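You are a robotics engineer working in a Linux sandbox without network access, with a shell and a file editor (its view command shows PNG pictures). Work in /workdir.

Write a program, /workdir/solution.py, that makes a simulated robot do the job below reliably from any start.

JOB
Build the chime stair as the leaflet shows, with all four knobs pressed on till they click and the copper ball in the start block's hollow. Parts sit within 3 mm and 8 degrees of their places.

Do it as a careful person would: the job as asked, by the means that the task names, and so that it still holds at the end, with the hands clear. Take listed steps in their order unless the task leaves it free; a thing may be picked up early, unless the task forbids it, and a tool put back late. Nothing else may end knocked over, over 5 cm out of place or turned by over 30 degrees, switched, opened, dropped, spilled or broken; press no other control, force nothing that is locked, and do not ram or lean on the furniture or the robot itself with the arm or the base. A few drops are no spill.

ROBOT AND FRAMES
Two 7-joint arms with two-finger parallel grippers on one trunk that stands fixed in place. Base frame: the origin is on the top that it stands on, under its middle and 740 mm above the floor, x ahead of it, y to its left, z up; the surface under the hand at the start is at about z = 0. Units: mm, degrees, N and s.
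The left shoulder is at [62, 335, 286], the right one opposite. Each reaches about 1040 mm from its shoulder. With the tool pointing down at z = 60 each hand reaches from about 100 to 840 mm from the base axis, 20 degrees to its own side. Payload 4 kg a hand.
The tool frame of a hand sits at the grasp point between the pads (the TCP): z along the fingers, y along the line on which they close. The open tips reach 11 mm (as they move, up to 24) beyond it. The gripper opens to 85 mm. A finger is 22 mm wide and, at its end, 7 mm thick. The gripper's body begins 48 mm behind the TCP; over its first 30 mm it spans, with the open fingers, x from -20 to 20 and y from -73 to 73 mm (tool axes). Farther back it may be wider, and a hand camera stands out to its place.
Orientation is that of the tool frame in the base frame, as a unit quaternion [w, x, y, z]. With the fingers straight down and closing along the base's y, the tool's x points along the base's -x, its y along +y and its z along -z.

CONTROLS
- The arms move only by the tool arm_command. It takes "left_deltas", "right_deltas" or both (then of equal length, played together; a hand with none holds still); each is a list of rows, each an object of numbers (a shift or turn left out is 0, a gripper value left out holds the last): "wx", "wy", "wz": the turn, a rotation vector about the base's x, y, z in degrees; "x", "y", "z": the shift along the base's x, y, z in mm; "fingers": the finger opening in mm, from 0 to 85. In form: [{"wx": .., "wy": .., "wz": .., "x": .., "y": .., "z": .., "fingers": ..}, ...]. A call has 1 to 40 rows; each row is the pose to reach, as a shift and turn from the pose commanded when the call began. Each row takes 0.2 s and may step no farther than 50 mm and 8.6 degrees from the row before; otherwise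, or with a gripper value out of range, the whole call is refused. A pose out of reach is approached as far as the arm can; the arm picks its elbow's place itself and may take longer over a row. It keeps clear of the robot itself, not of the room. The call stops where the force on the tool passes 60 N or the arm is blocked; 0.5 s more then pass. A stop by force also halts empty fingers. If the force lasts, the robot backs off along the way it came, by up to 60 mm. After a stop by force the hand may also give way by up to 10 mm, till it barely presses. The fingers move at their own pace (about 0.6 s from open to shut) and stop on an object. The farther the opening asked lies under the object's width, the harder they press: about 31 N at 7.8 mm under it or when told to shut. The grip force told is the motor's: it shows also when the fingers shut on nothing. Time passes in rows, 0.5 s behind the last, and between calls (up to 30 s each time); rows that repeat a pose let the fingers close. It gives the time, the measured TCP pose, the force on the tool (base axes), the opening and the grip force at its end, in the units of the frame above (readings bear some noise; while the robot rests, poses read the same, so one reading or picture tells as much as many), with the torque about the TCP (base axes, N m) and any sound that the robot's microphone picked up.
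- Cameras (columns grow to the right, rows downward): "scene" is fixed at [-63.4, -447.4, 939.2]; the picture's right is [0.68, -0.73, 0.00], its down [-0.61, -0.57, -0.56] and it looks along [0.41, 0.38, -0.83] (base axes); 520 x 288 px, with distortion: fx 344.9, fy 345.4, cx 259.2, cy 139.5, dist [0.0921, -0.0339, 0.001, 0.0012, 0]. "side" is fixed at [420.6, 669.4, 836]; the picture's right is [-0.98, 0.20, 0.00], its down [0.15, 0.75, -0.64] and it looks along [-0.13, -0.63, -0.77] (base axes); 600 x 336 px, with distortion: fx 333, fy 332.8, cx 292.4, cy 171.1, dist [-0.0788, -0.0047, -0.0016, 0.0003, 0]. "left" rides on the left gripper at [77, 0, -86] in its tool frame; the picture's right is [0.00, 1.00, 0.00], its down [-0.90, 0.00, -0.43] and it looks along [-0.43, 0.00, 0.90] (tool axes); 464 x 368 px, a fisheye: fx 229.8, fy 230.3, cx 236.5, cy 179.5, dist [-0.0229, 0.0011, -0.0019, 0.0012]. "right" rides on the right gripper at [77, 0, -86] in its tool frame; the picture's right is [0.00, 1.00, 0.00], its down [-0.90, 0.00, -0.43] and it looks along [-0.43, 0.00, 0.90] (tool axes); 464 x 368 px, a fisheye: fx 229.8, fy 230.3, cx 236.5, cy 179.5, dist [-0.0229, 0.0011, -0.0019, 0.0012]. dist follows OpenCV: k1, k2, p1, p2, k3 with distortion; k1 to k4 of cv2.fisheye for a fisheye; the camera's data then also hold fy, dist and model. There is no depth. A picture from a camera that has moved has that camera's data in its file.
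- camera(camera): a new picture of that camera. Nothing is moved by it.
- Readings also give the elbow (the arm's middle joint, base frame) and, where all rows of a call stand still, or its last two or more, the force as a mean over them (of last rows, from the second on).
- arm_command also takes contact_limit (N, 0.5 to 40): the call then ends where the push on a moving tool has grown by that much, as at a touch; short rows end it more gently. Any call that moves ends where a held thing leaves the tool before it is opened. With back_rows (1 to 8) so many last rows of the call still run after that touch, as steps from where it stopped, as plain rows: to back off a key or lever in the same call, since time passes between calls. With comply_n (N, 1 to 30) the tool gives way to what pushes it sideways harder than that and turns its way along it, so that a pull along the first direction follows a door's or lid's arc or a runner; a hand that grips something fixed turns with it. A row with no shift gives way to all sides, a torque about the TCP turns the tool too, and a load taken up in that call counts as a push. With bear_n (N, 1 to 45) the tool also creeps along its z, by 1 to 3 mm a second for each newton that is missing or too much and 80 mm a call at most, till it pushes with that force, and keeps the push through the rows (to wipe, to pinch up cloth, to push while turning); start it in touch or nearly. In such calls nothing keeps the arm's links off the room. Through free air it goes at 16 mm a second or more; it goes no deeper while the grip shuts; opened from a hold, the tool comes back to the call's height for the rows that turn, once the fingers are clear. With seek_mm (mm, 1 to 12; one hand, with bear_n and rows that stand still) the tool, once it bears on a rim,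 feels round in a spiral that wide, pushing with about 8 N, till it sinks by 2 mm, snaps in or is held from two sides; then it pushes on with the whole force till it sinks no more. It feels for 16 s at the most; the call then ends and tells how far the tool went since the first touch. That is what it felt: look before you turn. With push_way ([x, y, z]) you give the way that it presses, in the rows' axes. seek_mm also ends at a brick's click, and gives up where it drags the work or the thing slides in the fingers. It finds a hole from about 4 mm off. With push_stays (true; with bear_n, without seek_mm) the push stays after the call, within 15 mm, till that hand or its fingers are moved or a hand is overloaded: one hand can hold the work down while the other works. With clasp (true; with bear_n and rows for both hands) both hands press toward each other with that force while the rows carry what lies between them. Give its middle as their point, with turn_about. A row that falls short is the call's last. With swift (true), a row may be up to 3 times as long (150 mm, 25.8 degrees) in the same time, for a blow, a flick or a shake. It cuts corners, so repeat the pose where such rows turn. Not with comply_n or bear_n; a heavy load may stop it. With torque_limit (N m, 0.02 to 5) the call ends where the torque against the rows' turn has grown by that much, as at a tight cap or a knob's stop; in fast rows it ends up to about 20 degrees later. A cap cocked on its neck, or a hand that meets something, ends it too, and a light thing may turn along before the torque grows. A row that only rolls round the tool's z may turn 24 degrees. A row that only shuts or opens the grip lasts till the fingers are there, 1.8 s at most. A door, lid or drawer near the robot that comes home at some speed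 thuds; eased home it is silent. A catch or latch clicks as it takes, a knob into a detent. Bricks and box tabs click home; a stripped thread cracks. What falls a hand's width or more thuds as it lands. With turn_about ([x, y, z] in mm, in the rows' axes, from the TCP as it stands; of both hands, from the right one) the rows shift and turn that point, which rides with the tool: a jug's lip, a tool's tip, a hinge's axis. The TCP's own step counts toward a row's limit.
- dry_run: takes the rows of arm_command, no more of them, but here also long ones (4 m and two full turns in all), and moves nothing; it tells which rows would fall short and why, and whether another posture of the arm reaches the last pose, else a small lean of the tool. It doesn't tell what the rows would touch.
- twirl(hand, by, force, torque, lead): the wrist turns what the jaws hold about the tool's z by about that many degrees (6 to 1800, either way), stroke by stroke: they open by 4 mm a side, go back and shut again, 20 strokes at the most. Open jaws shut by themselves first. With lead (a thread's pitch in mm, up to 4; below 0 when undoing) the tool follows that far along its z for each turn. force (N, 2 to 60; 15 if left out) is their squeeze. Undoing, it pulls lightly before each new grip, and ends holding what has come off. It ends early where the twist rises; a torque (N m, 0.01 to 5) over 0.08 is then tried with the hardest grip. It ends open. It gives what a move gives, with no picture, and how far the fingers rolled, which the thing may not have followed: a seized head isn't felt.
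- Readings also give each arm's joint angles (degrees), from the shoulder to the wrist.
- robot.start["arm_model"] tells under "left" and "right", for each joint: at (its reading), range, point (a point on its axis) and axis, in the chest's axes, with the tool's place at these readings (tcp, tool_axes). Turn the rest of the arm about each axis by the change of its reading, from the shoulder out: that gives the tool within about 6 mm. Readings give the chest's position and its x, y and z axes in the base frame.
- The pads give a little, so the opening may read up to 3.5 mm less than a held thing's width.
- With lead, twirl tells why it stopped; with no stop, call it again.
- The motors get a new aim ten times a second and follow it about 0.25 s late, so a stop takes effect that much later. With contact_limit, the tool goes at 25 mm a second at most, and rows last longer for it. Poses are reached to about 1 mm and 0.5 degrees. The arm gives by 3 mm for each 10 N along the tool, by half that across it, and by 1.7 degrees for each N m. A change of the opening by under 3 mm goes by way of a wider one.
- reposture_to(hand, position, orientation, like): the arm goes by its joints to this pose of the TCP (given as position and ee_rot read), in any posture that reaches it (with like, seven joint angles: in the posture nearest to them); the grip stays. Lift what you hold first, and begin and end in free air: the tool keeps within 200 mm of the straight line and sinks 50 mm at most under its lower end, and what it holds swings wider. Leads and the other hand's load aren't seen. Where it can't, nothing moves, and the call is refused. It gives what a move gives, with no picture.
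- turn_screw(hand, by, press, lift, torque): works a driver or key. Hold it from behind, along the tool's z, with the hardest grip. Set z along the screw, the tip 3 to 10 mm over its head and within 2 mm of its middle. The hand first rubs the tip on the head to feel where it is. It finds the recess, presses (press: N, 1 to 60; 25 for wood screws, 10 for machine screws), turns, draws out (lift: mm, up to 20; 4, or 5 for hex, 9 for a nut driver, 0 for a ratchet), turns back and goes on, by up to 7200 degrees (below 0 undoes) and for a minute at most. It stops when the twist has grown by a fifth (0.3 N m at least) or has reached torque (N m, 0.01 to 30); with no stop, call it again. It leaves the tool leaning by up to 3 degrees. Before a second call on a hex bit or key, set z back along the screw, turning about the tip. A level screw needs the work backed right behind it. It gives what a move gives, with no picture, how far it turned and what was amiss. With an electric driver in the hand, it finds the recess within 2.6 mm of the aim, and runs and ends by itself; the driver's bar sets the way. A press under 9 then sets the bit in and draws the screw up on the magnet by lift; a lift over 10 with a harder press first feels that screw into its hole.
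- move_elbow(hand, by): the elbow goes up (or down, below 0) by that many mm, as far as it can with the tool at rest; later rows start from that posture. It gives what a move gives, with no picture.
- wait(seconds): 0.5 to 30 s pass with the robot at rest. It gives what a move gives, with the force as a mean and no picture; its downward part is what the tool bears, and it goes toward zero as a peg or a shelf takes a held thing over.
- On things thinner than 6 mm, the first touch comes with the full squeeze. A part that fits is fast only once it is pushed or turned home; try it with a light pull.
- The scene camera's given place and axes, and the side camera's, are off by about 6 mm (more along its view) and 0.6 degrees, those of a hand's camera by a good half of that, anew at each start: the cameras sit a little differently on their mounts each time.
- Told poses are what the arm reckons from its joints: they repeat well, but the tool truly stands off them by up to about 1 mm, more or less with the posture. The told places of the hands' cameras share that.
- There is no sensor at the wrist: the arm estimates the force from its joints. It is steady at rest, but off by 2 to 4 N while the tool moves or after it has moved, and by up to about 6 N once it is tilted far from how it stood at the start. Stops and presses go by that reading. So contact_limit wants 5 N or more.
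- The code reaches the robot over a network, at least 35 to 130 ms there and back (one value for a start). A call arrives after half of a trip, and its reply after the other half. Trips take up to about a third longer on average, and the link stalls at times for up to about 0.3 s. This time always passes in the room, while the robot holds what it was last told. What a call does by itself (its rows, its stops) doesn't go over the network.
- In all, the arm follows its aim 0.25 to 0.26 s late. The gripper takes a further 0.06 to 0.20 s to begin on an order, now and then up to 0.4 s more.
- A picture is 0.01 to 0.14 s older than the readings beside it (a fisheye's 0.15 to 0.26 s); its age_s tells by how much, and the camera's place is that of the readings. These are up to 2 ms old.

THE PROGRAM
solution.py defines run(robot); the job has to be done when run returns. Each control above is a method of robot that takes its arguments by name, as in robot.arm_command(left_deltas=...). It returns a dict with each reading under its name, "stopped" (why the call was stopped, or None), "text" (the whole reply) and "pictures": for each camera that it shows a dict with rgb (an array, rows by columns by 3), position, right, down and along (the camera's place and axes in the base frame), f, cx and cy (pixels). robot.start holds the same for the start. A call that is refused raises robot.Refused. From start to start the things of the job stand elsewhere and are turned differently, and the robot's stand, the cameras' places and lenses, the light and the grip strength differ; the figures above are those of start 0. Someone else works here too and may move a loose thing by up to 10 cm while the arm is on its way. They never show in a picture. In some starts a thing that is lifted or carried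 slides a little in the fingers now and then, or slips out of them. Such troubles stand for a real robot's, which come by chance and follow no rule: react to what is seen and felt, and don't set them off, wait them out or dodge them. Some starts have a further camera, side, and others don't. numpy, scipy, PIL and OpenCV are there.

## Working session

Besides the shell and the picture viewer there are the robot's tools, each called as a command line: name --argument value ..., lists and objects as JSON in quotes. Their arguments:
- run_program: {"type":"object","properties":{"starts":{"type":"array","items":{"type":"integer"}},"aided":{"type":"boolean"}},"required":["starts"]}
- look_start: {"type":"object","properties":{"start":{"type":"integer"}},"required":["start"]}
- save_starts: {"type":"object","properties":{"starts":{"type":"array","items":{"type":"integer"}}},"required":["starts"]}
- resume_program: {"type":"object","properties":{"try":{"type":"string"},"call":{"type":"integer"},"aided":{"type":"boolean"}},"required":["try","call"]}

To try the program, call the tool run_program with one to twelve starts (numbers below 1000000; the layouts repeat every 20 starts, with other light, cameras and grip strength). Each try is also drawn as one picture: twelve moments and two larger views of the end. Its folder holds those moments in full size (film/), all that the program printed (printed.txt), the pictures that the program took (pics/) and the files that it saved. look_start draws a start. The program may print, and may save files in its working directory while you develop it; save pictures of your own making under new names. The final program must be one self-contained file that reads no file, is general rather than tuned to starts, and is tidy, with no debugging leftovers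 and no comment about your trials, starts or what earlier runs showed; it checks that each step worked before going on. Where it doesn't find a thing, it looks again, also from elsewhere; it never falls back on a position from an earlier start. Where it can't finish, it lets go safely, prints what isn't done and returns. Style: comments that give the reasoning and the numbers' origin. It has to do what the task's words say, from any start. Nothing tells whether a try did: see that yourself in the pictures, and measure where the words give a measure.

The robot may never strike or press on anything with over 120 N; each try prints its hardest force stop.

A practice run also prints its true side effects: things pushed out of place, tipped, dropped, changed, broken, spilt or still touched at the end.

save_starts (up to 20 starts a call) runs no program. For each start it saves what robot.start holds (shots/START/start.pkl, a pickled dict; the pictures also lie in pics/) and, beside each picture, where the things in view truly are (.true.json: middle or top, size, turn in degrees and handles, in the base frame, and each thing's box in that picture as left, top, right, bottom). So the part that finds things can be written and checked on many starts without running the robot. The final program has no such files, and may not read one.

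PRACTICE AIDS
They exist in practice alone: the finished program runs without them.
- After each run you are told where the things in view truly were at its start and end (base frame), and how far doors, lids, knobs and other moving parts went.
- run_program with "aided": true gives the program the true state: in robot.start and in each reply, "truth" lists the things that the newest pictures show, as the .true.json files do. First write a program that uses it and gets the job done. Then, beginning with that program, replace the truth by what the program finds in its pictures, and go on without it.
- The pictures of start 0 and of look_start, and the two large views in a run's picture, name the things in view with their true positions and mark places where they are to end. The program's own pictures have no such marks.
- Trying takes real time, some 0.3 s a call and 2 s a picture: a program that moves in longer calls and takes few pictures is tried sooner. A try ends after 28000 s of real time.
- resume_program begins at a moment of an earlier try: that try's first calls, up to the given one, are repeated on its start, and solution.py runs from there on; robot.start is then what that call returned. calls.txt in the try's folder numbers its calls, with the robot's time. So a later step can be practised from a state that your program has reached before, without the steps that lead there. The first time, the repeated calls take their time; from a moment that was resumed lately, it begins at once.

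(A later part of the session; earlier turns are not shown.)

```bash
cd /workdir; cat src/g_move.py
```

```text
# ---------------------------------------------------------------- moving about

CRUISE = 140.0          # an empty hand stays this high: the finished stair stands 127 tall
HEADROOM = 20.0         # under what is carried; it may slide down in the fingers by half of that


class Mover:
    """Moves the arms over the table. One waits aside while the other works."""

    def __init__(self, robot):
        self.scene = Scene()
        self.left, self.right = self.arms = Arm(robot, 'left'), Arm(robot, 'right')

    def other(self, arm):
        return self.right if arm is self.left else self.left

    def parking(self, arm):
        """Out of the other arm's way, and with a view of its own tray."""
        if arm is self.left:
            return downward(370, max(self.scene.base[1, 3] + 380, 400), 260, -90)
        return downward(330, min(self.scene.base[1, 3] - 360, -330), 260, 90)

    def obstacles(self, arm, without=None, now=False):
        """What an arm has to keep clear of: right now, or once the other one is parked."""
        other = self.other(arm)
        if other.parked or not now:
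            body = other.body(self.parking(other), idle_hand_shape())
        else:
            body = other.body(other.T, hand_shape(round(other.gap)))
            if other.load:
                body.append((other.load.shape, other.T @ other.load.held))
        return Solids(self.scene.everything(without) + body)

    def park(self, arm):
        if not arm.parked and not arm.load:
            self.cross(arm, self.parking(arm), 85)
            arm.parked = True

    def travel(self, arm, goal, gap=None):
        self.park(self.other(arm))
        arm.parked = False
        self.cross(arm, goal, gap)

    def cross(self, arm, goal, gap):
        """Up and across, to `goal` or as far over it as the things there ask. An empty hand
        takes the opening `gap` once it is up."""
        skin = hand_shape(round(max(arm.gap, gap or 0))).skin
        if arm.load:
            skin = np.vstack([skin, apply(arm.load.held, arm.load.shape.skin)])
        start, *stops, end = self.route(arm, goal, skin)
        if start[2, 3] > arm.T[2, 3] + 2 and arm.move(start):
            raise Trouble('the hand caught on something')
        if gap is not None and abs(gap - arm.gap) > 2:
            arm.command(np.zeros((1, 6)), fingers=gap)
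        for stop in stops:
            arm.swing(stop)
        if end[2, 3] < arm.T[2, 3] - 10 and arm.move(end):
            raise Trouble('the hand caught on something')

    def route(self, arm, goal, skin):
        """Poses from over the hand to over `goal`; it swings through all but the first and the
        last. The joints turn evenly, so the hand goes in an arc round the shoulder, or in two by
        way of a point beside it. A load may slip: it goes in short stretches, each no higher
        than it must be, and round the stair rather than over it."""
        relief, solids = Relief(self.scene.everything(), 16), self.obstacles(arm, now=True)
        least, stride = (HEADROOM, 70) if arm.load else (CRUISE, 400)

        def rise(T):
            points = apply(T, skin)
            return (np.maximum(relief.under(points) + HEADROOM, least) - points[:, 2]).max()

        def track(joints, count):
            return [arm.links(q)[2] for a, b in zip(joints, joints[1:])
                    for q in np.linspace(a, b, count, endpoint=False)] + [arm.links(joints[-1])[2]]

        start, end = (raised(T, max(0, rise(T))) for T in (arm.T, goal))
        first, last = arm.posture(start), arm.posture(end)
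        if last is None:
            raise Trouble('a place is out of reach')
        if first is None:
            start, end = (raised(T, max(0, CRUISE - apply(T, skin)[:, 2].min())) for T in (start, end))
            return [start, end, end]
        middle, ways = arm.links((first + last) / 2)[2], []
        outward = pose(wz=bearing(middle[:3, 3] - arm.shoulder))
        for shift in itertools.product(range(-240, 241, 80), (-160, 0, 160), [0]):
            via = arm.posture(pose(*apply(outward, shift)) @ middle)
            if via is None or abs(via[6] - (first[6] + last[6]) / 2) > 90:
                continue
            poses = [start, *track([first, via, last], 12)[1:-1], end]
            places = np.array([T[:3, 3] for T in poses])
            needs = places[:, 2] + [0, *map(rise, poses[1:-1]), 0]
            needs[[0, -1]] = [T[2, 3] + rise(T) for T in (start, end)]
            count = norm(np.diff(places[:, :2], axis=0), axis=1).sum() / stride
            count = 2 * math.ceil(count / 2) if any(shift) else math.ceil(count + 0.01)
            marks = np.linspace(0, 24, min(count, 12) + 1).round().astype(int)
            heights = [needs[a:b + 1].max() for a, b in zip([0, *marks], [*marks[1:], 24])]
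            heights = np.maximum(heights, [start[2, 3], *[0] * (len(marks) - 2), end[2, 3]])
            stops = [raised(poses[k], z - places[k, 2]) for k, z in zip(marks, heights)]
            # Each mm of the way costs more the farther the load would fall, and on what.
            places[:, 2] = np.interp(range(25), marks, heights)
            places = np.vstack([start[:3, 3], places, end[:3, 3]])
            risk = places[1:, 2] + 100 * (relief.under(places[1:]) > 20) * bool(arm.load)
            ways.append((norm(np.diff(places, axis=0), axis=1) @ risk + 2000 * len(stops), stops))

        best = (math.inf, None)
        for cost, stops in sorted(ways, key=by_first):
            joints = [arm.posture(T) for T in stops]
            if cost < best[0] and all(q is not None for q in joints):
                room = min(solids.clearance(apply(T, skin), 12)
                           for T in track(joints, 2 + 16 // len(stops))[1:-1])
                best = min(best, (cost + 1e5 * (12 - room), stops), key=by_first)
        if best[1] is None:
            raise Trouble('no way there was found')
        note('route', round(best[0]), [T[:3, 3].round().astype(int).tolist() for T in best[1]])  #DBG
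        return best[1] + [end]

    def view_from(self, x, y, suits=None, height=210):
        """A picture from over a place, by whichever hand gets there, as a list of one view or
        none. `suits` tells which positions of the camera will do."""
        for arm in self.arms if y > self.scene.base[1, 3] + 100 else self.arms[::-1]:
            solids = self.obstacles(arm)
            out = unit(np.array([x, y, 0]) - arm.shoulder * [1, 1, 0])
            inward = out * np.sign(400 - apart(pose(x, y), pose(*arm.shoulder)))
            for back, turn, aside in itertools.product(
                    (0, 60, 120), (-90, 90, -140, 140, 0), (0, -130, 130)):
                T = downward(x, y, height, bearing(out) - turn * arm.sign)
                T = pose(*back * inward) @ T @ pose(y=aside)
                if (not suits or suits((T @ CAMERA)[:3, 3])) and arm.room(T, 85, solids, 25) >= 25:
                    self.travel(arm, T, 85)
                    return [arm.look()]
        return []


# ---------------------------------------------------------------- getting to know the table

class Finder(Mover):
    def survey(self):
        """Find the base and the room, calibrate both cameras on the base, find the parts."""
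        scene = self.scene
        for arm in self.arms:
            arm.swing(downward(370, 230 * arm.sign, 260, -90 * arm.sign))
        views = {arm: [arm.look()] for arm in self.arms}
        first = views[self.left] + views[self.right]

        def landmark(name, shape, **where):
            found = scene.find(shape, first, 0, scene.fixtures, ROUGH, **where)
            if not found:
                self.left.swing(downward(330, 30, 280, 180))
                found = scene.find(shape, [self.left.look()], 0, scene.fixtures, ROUGH, **where)
            if not found:
                raise Trouble(f'the {name} was not found')
            return levelled(found[0][1], 0)

        scene.base = landmark('base', base_shape(), centre=(300, 0))
        leaflet = leaflet_shape()
        scene.fixtures.append((leaflet, landmark('leaflet', leaflet, centre=(520, 50), yaws=(0,))))
        self.right.swing(self.parking(self.right))
        views[self.right].append(self.right.look())
        scene.corner = views[self.right][-1].table_corner()
        if scene.corner is None:
            self.right.swing(raised(self.parking(self.right), 100) @ pose(wz=30))
            scene.corner = self.right.look().table_corner()
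            self.right.swing(self.parking(self.right))
        if scene.corner is None:
            raise Trouble("the table's corner was not found")
        scene.fixtures.append((walls_shape(), scene.corner))
        note('corner', scene.corner[:2, 3])  #DBG

        for arm in self.arms:
            views[arm] += self.calibrate(arm)
            self.park(arm)
        views[self.left].append(self.left.look())
        self.take_stock(views[self.left], views[self.right])

    def calibrate(self, arm):
        """The camera sits up to 6 mm and 0.6 degrees off its told place. Seen from three
        sides, the base shows by how much. If they disagree, the base has been moved."""
        scene, shape = self.scene, base_shape()
        for _ in range(3):
            x, y = scene.base[:2, 3]
            out, views = bearing(scene.base[:3, 3] - arm.shoulder), []
            for turn in (-115, 0, 115):
                self.travel(arm, downward(x, y, 165, out + turn * arm.sign), 85)
                views.append(arm.look())
            base = Guess(scene.base, (10, 10, 0.01, 0.01, 0.01, 3))
            share, = fit(views, [(shape, base)], reaches=(12, 10, 8, 5, 3, 2, 1.5, 1.5),
                         calibrate=True)
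            note('calibrated', share, numbers(arm.mount.T), numbers(base.T))  #DBG
            if share > 0.75:
                scene.base = base.T
                return views
            arm.mount.frame = arm.mount.prior
            for _, T in scene.find(shape, [arm.look()], 0, scene.fixtures, ROUGH)[:1]:
                scene.base = levelled(T, 0)
        raise Trouble('the cameras could not be calibrated on the base')

    def take_stock(self, left_views, right_views):
        scene = self.scene
        views = left_views + right_views
        for part in scene.parts:
            if isinstance(part, (Stringer, Bar)) and part.T is None:
                if not scene.spot(part, [left_views[0], left_views[-1]]):
                    scene.spot(part, left_views[1:-1])
            if isinstance(part, Stringer) and part.T is not None:
                for bar in scene.parts:     # they lie the same way round, letters and all
                    if isinstance(bar, Bar):
                        bar.last_seen = part.T
        # The pale tray hardly shows against the table, but the stringers stand in clips on it.
        stringers = [p.T for p in scene.parts if isinstance(p, Stringer) and p.T is not None]
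        if len(stringers) == 2:
            middle = pose(*(stringers[0][:2, 3] + stringers[1][:2, 3]) / 2, wz=heading(stringers[0]))
            scene.trays.append((pale_tray_shape(), middle @ pose(0, -CLIPS)))
        tray = tray_shape()
        for _, T in scene.find(tray, right_views[:3], 0, scene.everything())[:1]:
            scene.trays.append((tray, levelled(T, 0)))
        for kind, pictures in ((Fence, right_views[:2]), (EndPiece, views), (Round, views)):
            for part in scene.parts:
                if isinstance(part, kind) and part.T is None:
                    scene.spot(part, pictures)

    def make_sure(self, wanted):
        """Know where the wanted part lies, and all that are tall enough to be in the hand's way."""
        for part in self.scene.parts:
            needed = part.seat is None and (part is wanted or not isinstance(part, Round))
            for _ in range(6):
                if part.T is None and needed:
                    self.search(part)
                if part.T is not None and not part.sure:
                    self.look_over(part)
        if wanted.T is None:
            raise Trouble('only things that look like it were found')

    def look_over(self, part):
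        """Look at a doubtful part from where nothing hides it, and forget it unless it shows."""
        scene, T = self.scene, part.T
        others = Solids(scene.everything(part))
        views = self.view_from(*T[:2, 3], lambda eye: not others.screen(part.shape, T, eye), 170)
        if not views:
            scene.forget(part)
        for view in views:
            with contextlib.suppress(Trouble):
                scene.sight(part, view, thorough=True)

    def search(self, part):
        """Go over the whole table, from where a part was last known outward. If one of its kind
        has fallen, or it isn't found standing, look for it in every attitude. Each round looks
        from between the places of the last one."""
        scene = self.scene
        part.strayed = any(twin.strayed for twin in scene.parts if twin.name == part.name)
        for shift in (0, -95, 0):
            ys = np.arange(scene.corner[1, 3] + 150, scene.base[1, 3] + 560, 190) - shift
            places = itertools.product(np.add((130, 330, 520), shift), ys)
            places = sorted(places, key=lambda place: apart(pose(*place), part.last_seen))
            for x, y in [part.last_seen[:2, 3] + shift / 2, *places]:
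                for view in self.view_from(x, y):
                    if (self.track_down(part, view) if part.strayed
                            else scene.spot(part, [view], radius=240)):
                        return
            part.strayed = True
            scene.ruled_out.clear()
        raise Hopeless(f'the {part.name} was not found')

    def track_down(self, part, view):
        """Follow up the two best glimpses of a fallen part with a picture from another side.
        If none shows the face with its mark, or the opposite one, take a third that does."""
        scene, tried = self.scene, []
        glimpses = scene.glimpses(part, view, view.tool[:2, 3], 240)
        glimpses.sort(key=lambda glimpse: min(apart(glimpse[1], part.last_seen), 300) / 2000 - glimpse[0])
        note('glimpses', [(round(s, 2), apply(T, part.shape.middle).round()) for s, T, _ in glimpses[:5]])  #DBG
        for share, hint, flat in glimpses:
            middle = apply(hint, part.shape.middle)
            if share < SEEN - 0.1 or len(tried) > 1 or any(norm((middle - at)[:2]) < 30 for at in tried):
                continue
            tried.append(middle)
            part.views = [view] + self.view_from(*middle[:2], lambda eye: norm(eye - view.eye) > 120)
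            part.T = scene.locate(part, hint)
            if part.T is not None and part.faces:
                face = part.T @ part.faces[0]

                def shows_face(eye):
                    return abs(unit(eye - face[:3, 3]) @ face[:3, 2]) > 0.42

                if not any(shows_face(other.eye) for other in part.views):
                    part.views += self.view_from(*face[:2, 3], shows_face, 170)
                    part.T = scene.locate(part, part.T)
            if part.T is not None:
                shown(part.views[-1], [(part.shape, part.T)], scene.everything(part))  #DBG
                part.sure = True
                return True
            scene.ruled_out.append((part.name, flat))
        return False
```

```bash
cd /workdir; cat src/h_plan.py src/y_dev.py
```

```text
# ---------------------------------------------------------------- choosing grips

# `arm` takes the part with the grip `take`. Then it is set down at `place`, or built in with the
# grip `put`; if there is a `meeting`, that is done by the other hand, which takes it over there.
# Without a grip `put`, the closed fingers press on it as `take` tells and drag it to `place`.
Plan = collections.namedtuple('Plan', 'cost arm take put place meeting', defaults=[None] * 5)

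NO_PLAN = Plan(math.inf)
DETOUR = 5              # the cost of setting a part down on the way and taking it anew
UPRIGHT = 25            # up to this tilt, a part is taken as if it stood
REACH_IN = 95           # a hand comes this far along its axis to take a part from the other


class Planner:
    """Finds the next move for one part. A way is a pair of a cost and a grip."""

    def __init__(self, mover, part):
        self.arms, self.scene, self.part = mover.arms, mover.scene, part
        self.solids = {arm: mover.obstacles(arm, part) for arm in self.arms}
        self.places = {}
        puts = self.ways(self.scene.base @ part.target(), part.leans, seated=True)
        self.puts = {key: way for key, way in puts.items() if key[1] is not None}

    def rate(self, arm, grips, T, seated=False):
        """The best way for each tag, of these grips on the part at T."""
        best = {}
        for grip in sorted(grips, key=lambda grip: grip.cost):
            tool = raised(T @ grip.T, grip.short * seated)
            joints, least = arm.posture(tool), best.get(grip.tag, [math.inf])[0]
            if joints is None:
                continue
            # A wrist near the end of its turn and a stretched arm leave little play.
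            cost = (grip.cost + abs(joints[6]) / 200 + max(0, abs(joints[6]) - 145) / 8
                    + max(0, 55 - joints[3]) / 15)
            if T is self.part.T:
                cost += self.part.grudge(arm, grip)
            tight = [] if seated else [(cost + 10, grip._replace(gap=grip.width + TIGHT))]
            for cost, grip in [(cost, grip), *tight]:
                if cost < least:
                    # Arm and camera err by about 1 mm, so less room than 1.6 is a last resort.
                    room = arm.room_to_grip(tool, grip, self.solids[arm])
                    cost += 4 * (3 - room) + 20 * max(0, 1.6 - room)
                    if room > 0.7 and cost < least:
                        best[grip.tag], least = (cost, grip), cost
        return best

    def ways(self, T, leans, seated=False):
        """The ways to grip the part as it stands at T, by (arm, tag)."""
        facings, ways = np.array(self.scene.facings()) - heading(T), {}
        for arm in self.arms if tilt(T) < UPRIGHT else []:
            for lean in leans:
                rated = self.rate(arm, self.part.grips(facings, lean), T, seated)
                for tag, way in rated.items():
                    ways[arm, tag] = min(way, ways.get((arm, tag), way), key=by_first)
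                if isinstance(self.part, Round) and not seated:     # it has hundreds of grips
                    wanted = [tag for other, tag in self.puts if other is arm] or rated
                    if any(rated[tag][0] < abs(lean) / 8 + 1 for tag in wanted if tag in rated):
                        break
        return ways

    def spare_ways(self, T):
        """The same for a part that has fallen, and lies at T."""
        grips = self.part.spare_grips(T) if self.part.strayed else []
        return {(arm, tag): way for arm in self.arms for tag, way in self.rate(arm, grips, T).items()}

    @staticmethod
    def drop(grip, rest):
        """How far the part is from lying like `rest` when the hand is 1.5 over the floor."""
        tool = rest @ grip.T
        lowest = apply(tool, hand_shape(round(grip.width)).skin)[:, 2].min()
        return max(0, 1.5 - lowest) if abs(tool[2, 1]) < 0.3 else math.inf

    def landings(self, arm, grip, k):
        """The free places at which this grip can easily lay the part down in its k-th rest."""
        part, scene = self.part, self.scene
        drop = self.drop(grip, part.rests[k])
        if k not in self.places:
            self.places[k] = scene.free_places(part, part.rests[k])
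        places = [(T, drop) for T in self.places[k] if drop < 9]
        if isinstance(part, Bar) and k == 0:        # on the rails, a deep grip is possible
            places[:0] = [(T @ pose(wz=yaw), 0) for bar in scene.parts for yaw in (0, 180)
                          if isinstance(bar, Bar) and bar.T is None for _, _, T in bar.takes[:1]
                          if self.solids[arm].clearance(apply(T, bar.shape.skin) + 9 * Z, 6) > 5]
        for T, drop in places:
            if any(cost < grip.cost + 0.7 for cost, _ in self.rate(arm, [grip], raised(T, drop)).values()):
                yield T

    def turn_over(self, T):
        """The best plan to take the part with the hand leaning one way, and to lay it down more
        upright with the hand leaning the other way."""
        part, best = self.part, NO_PLAN
        rests = {k: rest for k, rest in enumerate(part.rests) if tilt(rest) < tilt(T) - 25}
        turns = [(grip.cost + drop / 2 + tilt(rest) / 9 + (180 - tilt(rest @ grip.T)) / 7, grip, k)
                 for grip in part.spare_grips(T) for k, rest in rests.items()
                 if (drop := self.drop(grip, rest)) < 9]
        for (least, grip, k), arm in itertools.product(sorted(turns, key=by_first), self.arms):
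            if best.cost < least + 1:
                break
            for cost, _ in self.rate(arm, [grip], T).values():
                for place in itertools.islice(self.landings(arm, grip, k), 1):
                    best = min(best, Plan(cost + least - grip.cost, arm, grip, grip, place), key=by_first)
        return best

    def meeting(self, giver, take, taker, put):
        """A pose of the part, as low as may be, in which both hands can hold it. Each comes from
        its own side."""
        shape, solids = self.part.shape, Solids(self.scene.everything(self.part))
        across = pose(wx=90 * giver.sign) @ stood(take.T[:3, 2] - put.T[:3, 2]) @ pose(*-shape.middle)
        rolls = sorted((pose(wy=roll) @ across for roll in range(0, 360, 30)),
                       key=lambda T: (T @ take.T)[2, 2] + (T @ put.T)[2, 2])
        for z, roll, x, y, yaw in itertools.product(
                (90, 150, 210, 270), rolls, (460, 380, 300), (0, -90, 90, -180, 180), (0, -30, 30)):
            T = pose(x, y, z, wz=yaw) @ roll
            tools = [(arm, T @ grip.T @ pose(z=-back), grip.width + OPEN_BY)
                     for back in (0, REACH_IN) for arm, grip in ((giver, take), (taker, put))]
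            if (all(arm.posture(tool) is not None for arm, tool, _ in tools)
                    and solids.clearance(apply(T, shape.skin), 35) >= 35
                    and all(arm.room(tool, gap, solids, 35) >= 35 for arm, tool, gap in tools)):
                return T
        return None

    def handover(self, T):
        """A long part can't be rolled upright on the table, as a finger would come under it.
        The best plan to pass it from hand to hand instead."""
        def keep_apart(take, put):
            hand = Solids([(hand_shape(take.width + OPEN_BY), take.T)])
            skin = hand_shape(put.width + OPEN_BY).skin
            return all(hand.clearance(apply(put.T, skin - back * Z), 12) >= 12 for back in (0, 30, 60))

        pairs = [(cost + more, giver, take, taker, put)
                 for (giver, _), (cost, take) in self.spare_ways(T).items()
                 for (taker, _), (more, put) in self.puts.items() if taker is not giver]
        pairs = (pair for pair in sorted(pairs, key=by_first) if keep_apart(pair[2], pair[4]))
        for cost, giver, take, taker, put in itertools.islice(pairs, 10):
            meeting = self.meeting(giver, take, taker, put)
            if meeting is not None:
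                return Plan(cost + DETOUR, giver, take, put, None, meeting)
        return NO_PLAN

    def headway(self, T, takes):
        """The best plan that gets the part from T into its place, or at least more upright.
        Changing arms costs a little."""
        plans = [Plan(cost + self.puts[key][0] + key[0].parked / 2, key[0], grip, self.puts[key][1])
                 for key, (cost, grip) in takes.items() if key in self.puts]
        if plans or not self.part.strayed or tilt(T) < UPRIGHT and self.part.steady:
            return min(plans, key=by_first, default=NO_PLAN)
        return self.turn_over(T) if self.part.shape.long is None else self.handover(T)

    def drags(self):
        """The level shifts by which the part slides unhindered into the open, best first."""
        part, solids = self.part, Solids(self.scene.everything(self.part))
        relief, skin = Relief(self.scene.everything(part), 20), apply(part.T, part.shape.skin)
        along = [] if part.shape.long is None else [bearing(part.T[:3, :3] @ part.shape.long)]
        least, shifts = min(solids.clearance(skin + 2 * Z, 0), 0) - 1, []
        for yaw in [*self.scene.facings(), *along, *(yaw + 180 for yaw in along)]:
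            for far in range(10, 200, 10):
                points = skin + far * spoke(yaw)
                if solids.clearance(points + 2 * Z, 0) < least or points[:, 0].min() < 100:
                    break
                cramped = (relief.under(points) > skin[:, 2].min() + 2).mean()
                shifts += [(30 * cramped + far / 20, far * spoke(yaw))] * (far > 20)
        return sorted(shifts, key=by_first)

    def drag(self):
        """Where the fingers have no room beside a part, their tips may still get at its top."""
        part, skin = self.part, apply(self.part.T, self.part.shape.skin)
        middle, presses = apply(part.T, part.shape.middle), []
        for point in np.unique([middle, *(apply(part.T, s[0]) for s in part.sections)], axis=0):
            top = (*point[:2], skin[norm((skin - point)[:, :2], axis=1) < 10, 2].max())
            for facing, (lean, aside) in itertools.product(
                    self.scene.facings(), ((0, 0), (0, -7), (0, 7), (20, 11), (-20, -11))):
                cost = norm(point - middle) / 10 + abs(aside) / 4
                grip = make_grip(None, top, facing, lean, 0, 0, aside, cost=cost)
                presses += [(cost, arm, grip) for arm in self.arms
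                            if arm.room(grip.T, 0, self.solids[arm], 2) >= 2]
        best = NO_PLAN
        for (cost, shift), (more, arm, grip) in itertools.product(
                self.drags()[:40], sorted(presses, key=by_first)[:60]):
            if cost + more < best.cost and all(
                    arm.room(pose(*share * shift) @ grip.T, 0, self.solids[arm], 2) >= 2
                    for share in np.linspace(1, 0, 10, endpoint=False)):
                press = grip._replace(T=inv(part.T) @ grip.T, gap=0)
                best = Plan(cost + more, arm, press, None, pose(*shift) @ part.T)
        return best

    def plan(self):
        """Some parts lie close under a shoulder, or out of the reach of the arm that reaches their
        place, or so that the wrist would run out of turn. They go by way of a free place."""
        part = self.part
        if not self.puts:
            raise Trouble('the hand has no room at its place')
        takes = self.ways(part.T, LEANS)
        best = self.headway(part.T, takes)
        # A detour has to gain something; for a part that isn't standing, any plan is welcome.
        slack = 1.5 if tilt(part.T) < UPRIGHT and part.steady else 1000
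        onward = DETOUR + min(cost for cost, _ in self.puts.values()) + slack
        takes = [(cost + tilt(rest) / 30, arm, grip, k)
                 for ways in (takes, {} if best.arm else self.spare_ways(part.T))
                 for (arm, _), (cost, grip) in ways.items()
                 for k, rest in enumerate(part.rests) if self.drop(grip, rest) < 9]
        for cost, arm, grip, k in sorted(takes, key=by_first)[:24]:
            for T in itertools.islice(self.landings(arm, grip, k), 12) if best.cost > cost + onward else []:
                total = cost + DETOUR + self.headway(T, self.ways(T, part.leans)).cost
                best = min(best, Plan(total, arm, grip, grip, T), key=by_first)
                if best.cost < cost + onward:
                    break
        if best.arm is None:
            best = self.drag()
        if best.arm is None:
            raise Trouble('no way to take it was found')
        return best




# ================= development hooks (not part of the final program)
import time, pickle, os, traceback, copy
np.set_printoptions(suppress=True, linewidth=250, precision=2)
DEV = dict(log=None, calls=0, t0=time.time(), n=0, time=0, offline=False)
def note(*a):
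    if DEV['log'] is not None: print(*[str(x).replace('np.float64', '') for x in a], file=DEV['log'], flush=True)
def log(arm, r):
    DEV['time'] = r['time_s']
    extra = [l for l in r['text'].split('\n') if l and not l.startswith(('time_s', 'left_', 'right_', 'chest', 'stopped in row'))]
    extra = [l for l in extra if 'joints allow' not in l]
    note('   #%d t%.0f/%.0f' % (DEV['calls'], r['time_s'], time.time() - DEV['t0']), arm.side[0], arm.T[:3, 3].round(1), 'F', arm.force.round(1), 'gap', arm.gap, 'q', np.round(r[arm.side + '_joint angles']).astype(int), 'STOP ' + r['stopped'][:90] if r.get('stopped') else '', ' | '.join(extra)[:330] if DEV['calls'] else '')
def keep(view, arm, picture):
    DEV['n'] += 1; view.number = DEV['n']; view.raw = dict(picture=dict(picture), tcp=arm.T[:3, 3].copy(), gap=arm.gap, side=arm.side)
    view.raw['picture'] = {k: np.array(v) if k == 'rgb' else v for k, v in picture.items()}
    note('   view', view.number)
    pickle.dump(dict(view.raw, mount=arm.mount.T, truth=DEV.get('truth')), open('view_%03d.pkl' % view.number, 'wb'))
def shown(view, placed, others):
    if DEV['log'] is not None and not DEV['offline']:
        flat = lambda L: [(s.edges if e else None, s.solids, getattr(s, 'radius', 0), s.convex, T) for (s, T), e in L]
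        pickle.dump(dict(placed=flat((p, 1) for p in placed), others=flat((p, 0) for p in others)), open('shown_%03d.pkl' % view.number, 'wb'))
def state_of(b):
    s = b.scene; flat = lambda L: [(sh.solids, T) for sh, T in L]
    return dict(base=s.base, corner=s.corner, fixtures=flat(s.fixtures), trays=flat(s.trays), ruled_out=s.ruled_out, mounts=[a.mount.T for a in b.arms], busy=next((a.side for a in b.arms if not a.parked), None),
                parts=[{k: v for k, v in vars(p).items() if isinstance(v, (np.ndarray, int, float, bool, type(None)))} for p in s.parts], calls=DEV['calls'], n=DEV['n'])
def restore(b, d):
    s = b.scene
    def shape(solids): sh = Shape(); sh.solids = solids; return sh
    s.base, s.corner, s.ruled_out = d['base'], d['corner'], d['ruled_out']
    s.fixtures, s.trays = ([(shape(a), T) for a, T in d[k]] for k in ('fixtures', 'trays'))
    for a, T in zip(b.arms, d['mounts']): a.mount = Guess(T, [.3] * 3 + [.05] * 3)
    for p, v in zip(s.parts, d['parts']): vars(p).update({k: v[k] for k in ('T', 'seat', 'last_seen')}, sure=v.get('sure', True))
    for a in b.arms: a.parked = a.side != d['busy']
    DEV['calls'] = d['calls']; DEV['n'] = d['n']
class Enough(Exception): pass
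def checkpoint(b, part):
    k = b.scene.parts.index(part); note('=====', k, part.name, 'call', DEV['calls'], 't', DEV['time'])
    pickle.dump(state_of(b), open('state_%02d.pkl' % k, 'wb'))
    if k >= CONFIG.get('until', 99): raise Enough()
class Counting:
    def __init__(s, r): s.r = r; s.start = r.start; s.Refused = r.Refused
    def __getattr__(s, n):
        def f(**k):
            DEV['calls'] += 1; r = getattr(s.r, n)(**k)
            if n == 'camera' and 'truth' in r: DEV['truth'] = r['truth']
            return r
        return f
_run = run
def run(robot):
    DEV['log'] = open('log.txt', 'w')
    try:
        if 'state' in CONFIG:
            def survey(b):
                t, d = min(CONFIG['state'], key=lambda e: abs(e[0] - robot.start['time_s'])); note('resumed', t, robot.start['time_s']); restore(b, pickle.loads(d))
            Builder.survey = survey
        _run(Counting(robot))
    except Enough: pass
    except Exception:
        note(traceback.format_exc()); print(traceback.format_exc()[-600:])
    note('END', DEV['time'], time.time() - DEV['t0']); DEV['log'].close()
```

```bash
cd /workdir; cat src/i_job.py; cat dev/x_fall.py
```

```text
# ---------------------------------------------------------------- the job

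TRIES = 14              # for each part; each detour and each turning over counts as one

# The seats have half a mm to one of play. A part that stops on a rim is lifted and tried again,
# then beside that, chiefly along the camera's line of sight. Sliding it would drag the base.
AIMS = ((0, 0), (0, 0), (1.2, 0), (-1.2, 0), (0, 0.9), (0, -0.9), (2.4, 0), (-2.4, 0))


class Builder(Finder):

    # ---- taking a part

    @staticmethod
    def grasp(arm, part, goal, away, grip, put):
        """Come in against the direction `away` till the tool is at `goal`, and grip."""
        arm.move(pose(*(part.rise - 3) * away) @ goal)
        if not arm.descend(goal, step=3):
            arm.trim(goal[:3, 3], within=0.8)
        arm.fingers(grip.width - SQUEEZE)
        if not arm.holds(grip, slack=1.2):
            arm.fingers(grip.gap)
            raise Trouble('the grip missed')
        # The pads centre it and turn it square; along them it stays where it was. A round part
        # is from now on thought of as turned to suit the grip with which it is put in place.
        x, _, z, _, wy, _ = numbers(inv(arm.T) @ goal)
        miss, waist = pose(x, 0, z, wy=wy), part.waist * Z
        part.held = miss @ inv(put.T)
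        part.held[:3, 3] += apply(miss @ inv(grip.T), waist) - apply(part.held, waist)
        part.T, part.grip, part.taken, part.views, arm.load = None, put, part.held, [], part

    def take(self, arm, part, grip, put):
        part.takes.append((arm, grip, part.T))
        self.travel(arm, backed(part.T @ grip.T, part.rise + 40), grip.gap)
        self.scene.sight(part, arm.look(), thorough=True)
        arm.descend(backed(part.T @ grip.T, part.rise))
        self.scene.sight(part, arm.look())
        goal = part.T @ grip.T
        part.takes[-1] = (arm, grip, part.T)
        if arm.room_to_grip(goal, grip, self.obstacles(arm, part)) < 0.3:
            raise Trouble('the fingers have no room')
        self.grasp(arm, part, goal, way_up(goal), grip, put)
        arm.glide(16 * Z, step=4)

    def drag(self, arm, part, press, place):
        """The rubber tips hold a part better than the table does. It has to be found anew."""
        self.travel(arm, backed(part.T @ press.T, 60), 50)
        self.scene.sight(part, arm.look())
        goal, shift = part.T @ press.T, (place - part.T)[:3, 3] * (X + Y)
        part.T, part.last_seen, part.strayed = None, place, True
        arm.move(backed(goal, 12), fingers=0, step=8, contact_limit=10)
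        arm.move(raised(goal, -6), step=1.2, contact_limit=6)
        arm.glide(shift, step=5, bear_n=6, push_way=[0, 0, -1])
        arm.glide(40 * way_up(goal), step=10)

    def hand_over(self, giver, meeting, grip):
        """The other hand measures the part, which may have slid down, and takes it with `grip`."""
        scene, taker, part = self.scene, self.other(giver), giver.load
        self.travel(giver, meeting @ inv(part.held))
        T, views = giver.T @ part.held, []
        start = T @ grip.T @ pose(z=-REACH_IN)
        self.travel(taker, start, grip.gap)
        others = scene.everything() + [(hand_shape(round(giver.gap)), giver.T)]
        try:
            for back in (REACH_IN, part.rise + 10):
                taker.descend(T @ grip.T @ pose(z=-back))
                views.append(taker.look())
                starts = [pose(*slid * giver.T[:3, 2]) @ T for slid in (0, 6, 12)]
                share, found = max((scene.refit(part.shape, guess, views, others, IN_HAND)
                                    for guess in starts), key=by_first)
                note('in hand', round(share, 2), numbers(inv(T) @ found))  #DBG
                shown(views[-1], [(part.shape, found)], others)  #DBG
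                if share < SEEN:
                    raise Trouble('the other hand does not see it')
                T = found
            self.grasp(taker, part, T @ grip.T, -(T @ grip.T)[:3, 2], grip, grip)
        except Trouble:
            taker.move(start)
            raise
        giver.let_go(-giver.T[:3, 2])
        return taker

    def set_down(self, arm, place, grip):
        """Lower the held part till it or a finger tip touches, and let go."""
        part, goal = arm.load, place @ grip.T
        goal[:3, 3] += apply(place, part.waist * Z) - apply(goal @ part.held, part.waist * Z)
        self.travel(arm, goal)
        arm.move(raised(goal, 16), step=5, contact_limit=10)
        arm.trim(raised(goal, 16)[:3, 3], within=0.6)
        arm.move(raised(goal, -2), step=1.2, contact_limit=7)
        part.T = part.last_seen = pose(*(arm.T - goal)[:2, 3]) @ place
        arm.let_go(way_up(goal))

    # ---- building a part in

    def find_stair(self, view, part, T):
        """The stair's pose as the arm has to reckon it in this posture; `part` is at T."""
        scene, stair = self.scene, self.scene.stair(part)
        others = scene.around() + [(part.shape, T)]
        work = Guess(scene.base, WORK)
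        best = (*fit([view], [(stair, work)], others), work.T)
        note('stair', round(best[0], 2), work.strayed())  #DBG
        if best[0] < SEEN:                  # the base lies loose, and may have been shifted
            for T in view.sweep(base_shape(), scene.base[:2, 3], 120, 0):
                share, T = scene.refit(stair, T, [view], others, WORK, True)
                note('stair elsewhere', round(share, 2), numbers(inv(scene.base) @ T))  #DBG
                best = max(best, (share - 0.1, T), key=by_first)
        if best[0] < 0.3:
            raise Trouble('the stair was lost from sight')
        before, scene.base = scene.base, levelled(best[1], 0)
        if apart(scene.base, before) > 8 or turned(scene.base, before) > 4:
            raise Trouble('the stair has been moved')
        return best[1]

    def line_up(self, arm):
        """Measure the held part and the stair in one picture. Gives the pose of the part's seat.
        One picture hardly shows the part's distance, so it is taken to sit as it was gripped,
        unless it matches clearly better after sliding down or swinging between the fingers."""
        scene, part, view = self.scene, arm.load, arm.look()
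        work = self.find_stair(view, part, view.tool @ part.held)
        others = scene.around() + [(scene.stair(), work)]
        T = view.tool @ part.taken
        pads = pose(*apply(view.tool, (tip_reach(arm.gap) - 8) * Z), wz=heading(view.tool))
        turns = not isinstance(part, Round)

        def trial(slid, swung, spread):
            start = raised(pads @ pose(wy=swung) @ inv(pads) @ T, -slid)
            guess = Guess(start, np.multiply(spread, [1] * 3 + [1 if turns else 0.1] * 3), inv(T) @ pads)
            share, = fit([view], [(part.shape, guess)], others, reaches=(6, 4, 2.5, 1.5, 1.5))
            return share - slid / 500, guess.T

        def slides(swings):
            return [trial(slid, swung, (0.1 + slid / 20, 0.5, 2, 0.3, 2, 0.3))
                    for slid in range(0, 25, 4) for swung in swings]

        # The freer fit gains up to 0.1 from glare alone; a slide of 3 mm gains 0.2.
        share, found = trial(0, 0, (0.5, 0.5, 0.4, 0.3, 0.4, 0.3))
        trials = [(share + (0.13 if turns else 0.05), found), *slides([0])]
        if turns and max(trials, key=by_first)[0] < SURE:
            trials += slides((-14, -7, 7, 14))
        share, found = max(trials, key=by_first)
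        note('line_up', round(share, 2), 'load', numbers(inv(pads) @ found @ inv(T) @ pads), 'off', numbers(inv(work @ part.target()) @ found))  #DBG
        shown(view, [(scene.stair(), work), (part.shape, found)], scene.around())  #DBG
        part.held = inv(view.tool) @ found
        return work @ part.target()

    def insert(self, arm, shift):
        """Bring the held part down into its seat, aiming off by `shift` along the tool's level
        axes. Tells whether it went in."""
        part = arm.load
        seat = self.line_up(arm)
        above = pose(*apply(pose(wz=heading(arm.T)), [*shift, part.lead + 2])) @ seat
        arm.move(above @ inv(part.held))
        arm.trim(above[:3, 3], part.held[:3, 3])

        def height():
            return (arm.T @ part.held)[2, 3] - seat[2, 3]

        # Where the fingers have no room at the seat they stop short; else it is pushed home.
        drop = height() + 2
        if part.grip.short:
            drop = min(drop, arm.T[2, 3] - (seat @ part.grip.T)[2, 3] - part.grip.short)
        end = max(0, height() - drop)
        note('aligned', numbers(inv(seat) @ arm.T @ part.held), 'end', round(end, 1))  #DBG
        arm.glide(-drop * Z, step=1.2, contact_limit=7)
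        note('descended', numbers(inv(seat) @ arm.T @ part.held))  #DBG
        if not isinstance(part, Knob):
            # With one end on a rim it stops half as high as with both. The height is good to 2 mm.
            return height() < end + np.clip((part.lead - end) / 2, 1.5, 2 + np.abs(shift).max())
        if not arm.clicked and height() < part.lead - 2:
            arm.glide(-(height() + 6) * Z, step=1.2, contact_limit=25)
        return arm.clicked

    def build_in(self, arm):
        scene, part = self.scene, arm.load
        seat = scene.base @ part.target()
        self.travel(arm, raised(seat, part.lead + 20) @ inv(part.held))
        arm.descend(raised(self.line_up(arm), part.lead + 6) @ inv(part.held))
        if not any(self.insert(arm, shift) for shift in AIMS):
            part.strayed = True             # it may not be the way round that it seemed
            raise Trouble('it would not go in')
        try:
            part.seat = part.target()
            arm.let_go(Z)
            if not self.inspect(arm, part):
                raise Trouble('it is not seated')
        except Trouble:
            part.seat, part.last_seen, part.strayed = None, seat, True
            raise

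    def press(self, arm, part, seat):
        """Press a part home with the closed fingers. Tells by how much it stands too high."""
        skin, solids = hand_shape(0).skin, Solids([(part.shape, seat)])
        goal = arm.T.copy()
        goal[:3, 3] += apply(seat, part.crown) + 15 * Z - apply(arm.T, tip_reach(0) * Z)
        while solids.clearance(apply(goal, skin), 1) > 0.1:
            goal = raised(goal, -0.2)
        if not arm.move(raised(goal, 14), fingers=0, step=5, contact_limit=10):
            arm.glide(-17 * Z, step=1.2, contact_limit=7)
        height = arm.T[2, 3] - goal[2, 3]
        note('felt', arm.T[:3, 3] - goal[:3, 3], arm.force)  #DBG
        arm.glide(55 * Z, step=12, fingers=part.grip.gap)
        return height

    def looks_seated(self, part, view):
        """See whether a part is in its place, and just where: the next ones go by that."""
        scene, target = self.scene, part.target()
        work = self.find_stair(view, part, scene.base @ target)
        # What has been pressed is known to be down; the others may stand with one end on a rim.
        guess = Guess(work @ target, (1, 1, 0.3, 0.1, 0.1, 1) if part.crown else (1, 1, 2, 1, 2, 1))
        share, = fit([view], [(part.shape, guess)], scene.around() + [(scene.stair(part), work)])
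        note('inspect', part.name, round(share, 2), guess.strayed())  #DBG
        shown(view, [(scene.stair(part), work), (part.shape, guess.T)], scene.around())  #DBG
        miss = apply(guess.T, part.shape.skin) - apply(work @ target, part.shape.skin)
        if share < 0.4 or np.abs(miss).max() > 2.5:
            return False
        part.seat = levelled(inv(work) @ guess.T, target[2, 3])
        return True

    def inspect(self, arm, part):
        """A knob has proved itself by its click. In doubt, look again from elsewhere."""
        if isinstance(part, Knob):
            return True
        seat = self.scene.base @ part.seat
        if part.crown is not None and abs(self.press(arm, part, seat)) > 2:
            return False
        return (self.looks_seated(part, arm.look())
                or any(self.looks_seated(part, view) for view in self.view_from(*seat[:2, 3])))

    # ---- the whole

    def put_back(self):
        """A part that is still held goes back to where it was taken from. One that has changed
        hands goes to a free place, or else to where it was at first."""
        for arm in self.arms:
            if part := arm.load:
                taker, grip, place = part.takes[-1]
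                if taker is not arm:
                    grip = part.grip
                    place = next(Planner(self, part).landings(arm, grip, 0), part.takes[0][2])
                self.set_down(arm, place, grip)

    def advance(self, part):
        """Make the next move with a part."""
        scene = self.scene
        self.put_back()
        self.make_sure(part)
        try:
            _, arm, take, put, place, meeting = plan = Planner(self, part).plan()
        except Trouble:                     # what is in the way may have been measured wrongly
            for other, T in itertools.product(scene.parts, (part.T, scene.base @ part.target())):
                other.sure = other.sure and (other.T is None or apart(other.T, T) > 130)
            raise
        note('plan', part.name, arm.side, round(plan.cost, 1), numbers(take.T), take.tag, *([] if meeting is None else ['meeting', numbers(meeting)]), None if place is None else numbers(place), *(['DRAG', (place - part.T)[:2, 3]] if put is None else []))  #DBG
        if put is None:
            self.drag(arm, part, take, place)
            return
        self.take(arm, part, take, put if meeting is None else take)
        if meeting is not None:
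            arm = self.hand_over(arm, meeting, put)
        if place is None:
            self.build_in(arm)
        else:
            self.set_down(arm, place, take)

    def install(self, part):
        for _ in range(TRIES):
            try:
                self.advance(part)
            except Trouble as trouble:
                print(f'The {part.name}: {trouble}.')
                note('TROUBLE', part.name, trouble)  #DBG
            if part.seat is not None:
                return
        raise Hopeless(f'the {part.name} could not be built in')

    def build(self):
        scene, ball = self.scene, self.scene.ball
        self.survey()
        for part in scene.parts:
            if part.seat is not None: continue  #DBG
            checkpoint(self, part)  #DBG
            self.install(part)
        # The hollow is shallow, and the later steps may have shaken the ball out of it.
        seat = scene.base @ ball.seat
        if not all(self.looks_seated(ball, view) for view in self.view_from(*seat[:2, 3])):
            ball.seat, ball.last_seen, ball.strayed = None, seat, True
            self.install(ball)

    def finish(self):
        for step in (self.put_back, lambda: self.park(self.left), lambda: self.park(self.right)):
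            try:
                step()
            except Trouble as trouble:
                print(f'While clearing the hands: {trouble}.')
        missing = [part.name for part in self.scene.parts if part.seat is None]
        print('Not built in: ' + ', '.join(missing) if missing else 'The chime stair is built.')


def run(robot):
    builder = Builder(robot)
    try:
        builder.build()
    except (Trouble, Hopeless) as trouble:
        print(f'Stopping: {trouble}.')
    builder.finish()
# deliberate drops at a random point of the ordinary route, then the normal recovery; some with a forced drag first
def fall_test(b):
    s = b.scene; b.survey(); seed = int(abs(s.base[0, 3]) * 1000) % 99991; rng = np.random.default_rng(seed)
    todo = set(rng.choice(17, CONFIG.get('drops', 6), replace=False).tolist()); forced = set(); note('TO DROP', sorted(todo))
    plain, plan = Builder.build_in, Planner.plan
    def build_in(b, arm):
        part = arm.load; k = s.parts.index(part)
        if k not in todo or part.strayed: return plain(b, arm)
        todo.remove(k); goal = raised(s.base @ part.target(), part.lead + 20) @ inv(part.held)
        R = b.route(arm, goal, np.vstack([hand_shape(round(arm.gap)).skin, apply(part.held, part.shape.skin)]))[:-1]
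        L = np.cumsum([0] + [apart(a, c) for a, c in zip(R, R[1:])]); at = rng.uniform(0.05, 1) * L[-1]; i = np.searchsorted(L, at)
        arm.move(R[0])
        for T in R[1:i]: arm.swing(T)
        a, c = arm.posture(R[i - 1]), arm.posture(R[i]); arm.swing(arm.links(a + (c - a) * (at - L[i - 1]) / (L[i] - L[i - 1]))[2])
        part.last_seen, part.strayed, arm.load = arm.T @ part.held, True, None; note('DROP', k, numbers(part.last_seen))
        way = unit(R[i][:3, 3] - R[i - 1][:3, 3]) * [1, 1, 0]
        arm.command([np.r_[way * 4 * j + j * Z, 0, 0, 0] for j in (1, 2, 3)], fingers=min(85, part.grip.width + 10))
        if rng.random() < CONFIG.get('drag', .25): forced.add(k)
        raise Trouble('dropped on purpose')
    def forced_plan(P):
        k = s.parts.index(P.part)
        if k in forced and P.part.T[2, 3] < 40:
            forced.remove(k); best = P.drag()
            if best.arm: return best
        return plan(P)
    Builder.build_in, Planner.plan = build_in, forced_plan
    for k, part in enumerate(s.parts):
        checkpoint(b, part)
        try: b.install(part)
        except Hopeless as t:
            note('GAVE UP', k, t)
            if k in (0, 1, 8, 9, 11, 12): break
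            part.seat = part.target() if part.T is None else None; part.sure = True
Builder.build = fall_test
```

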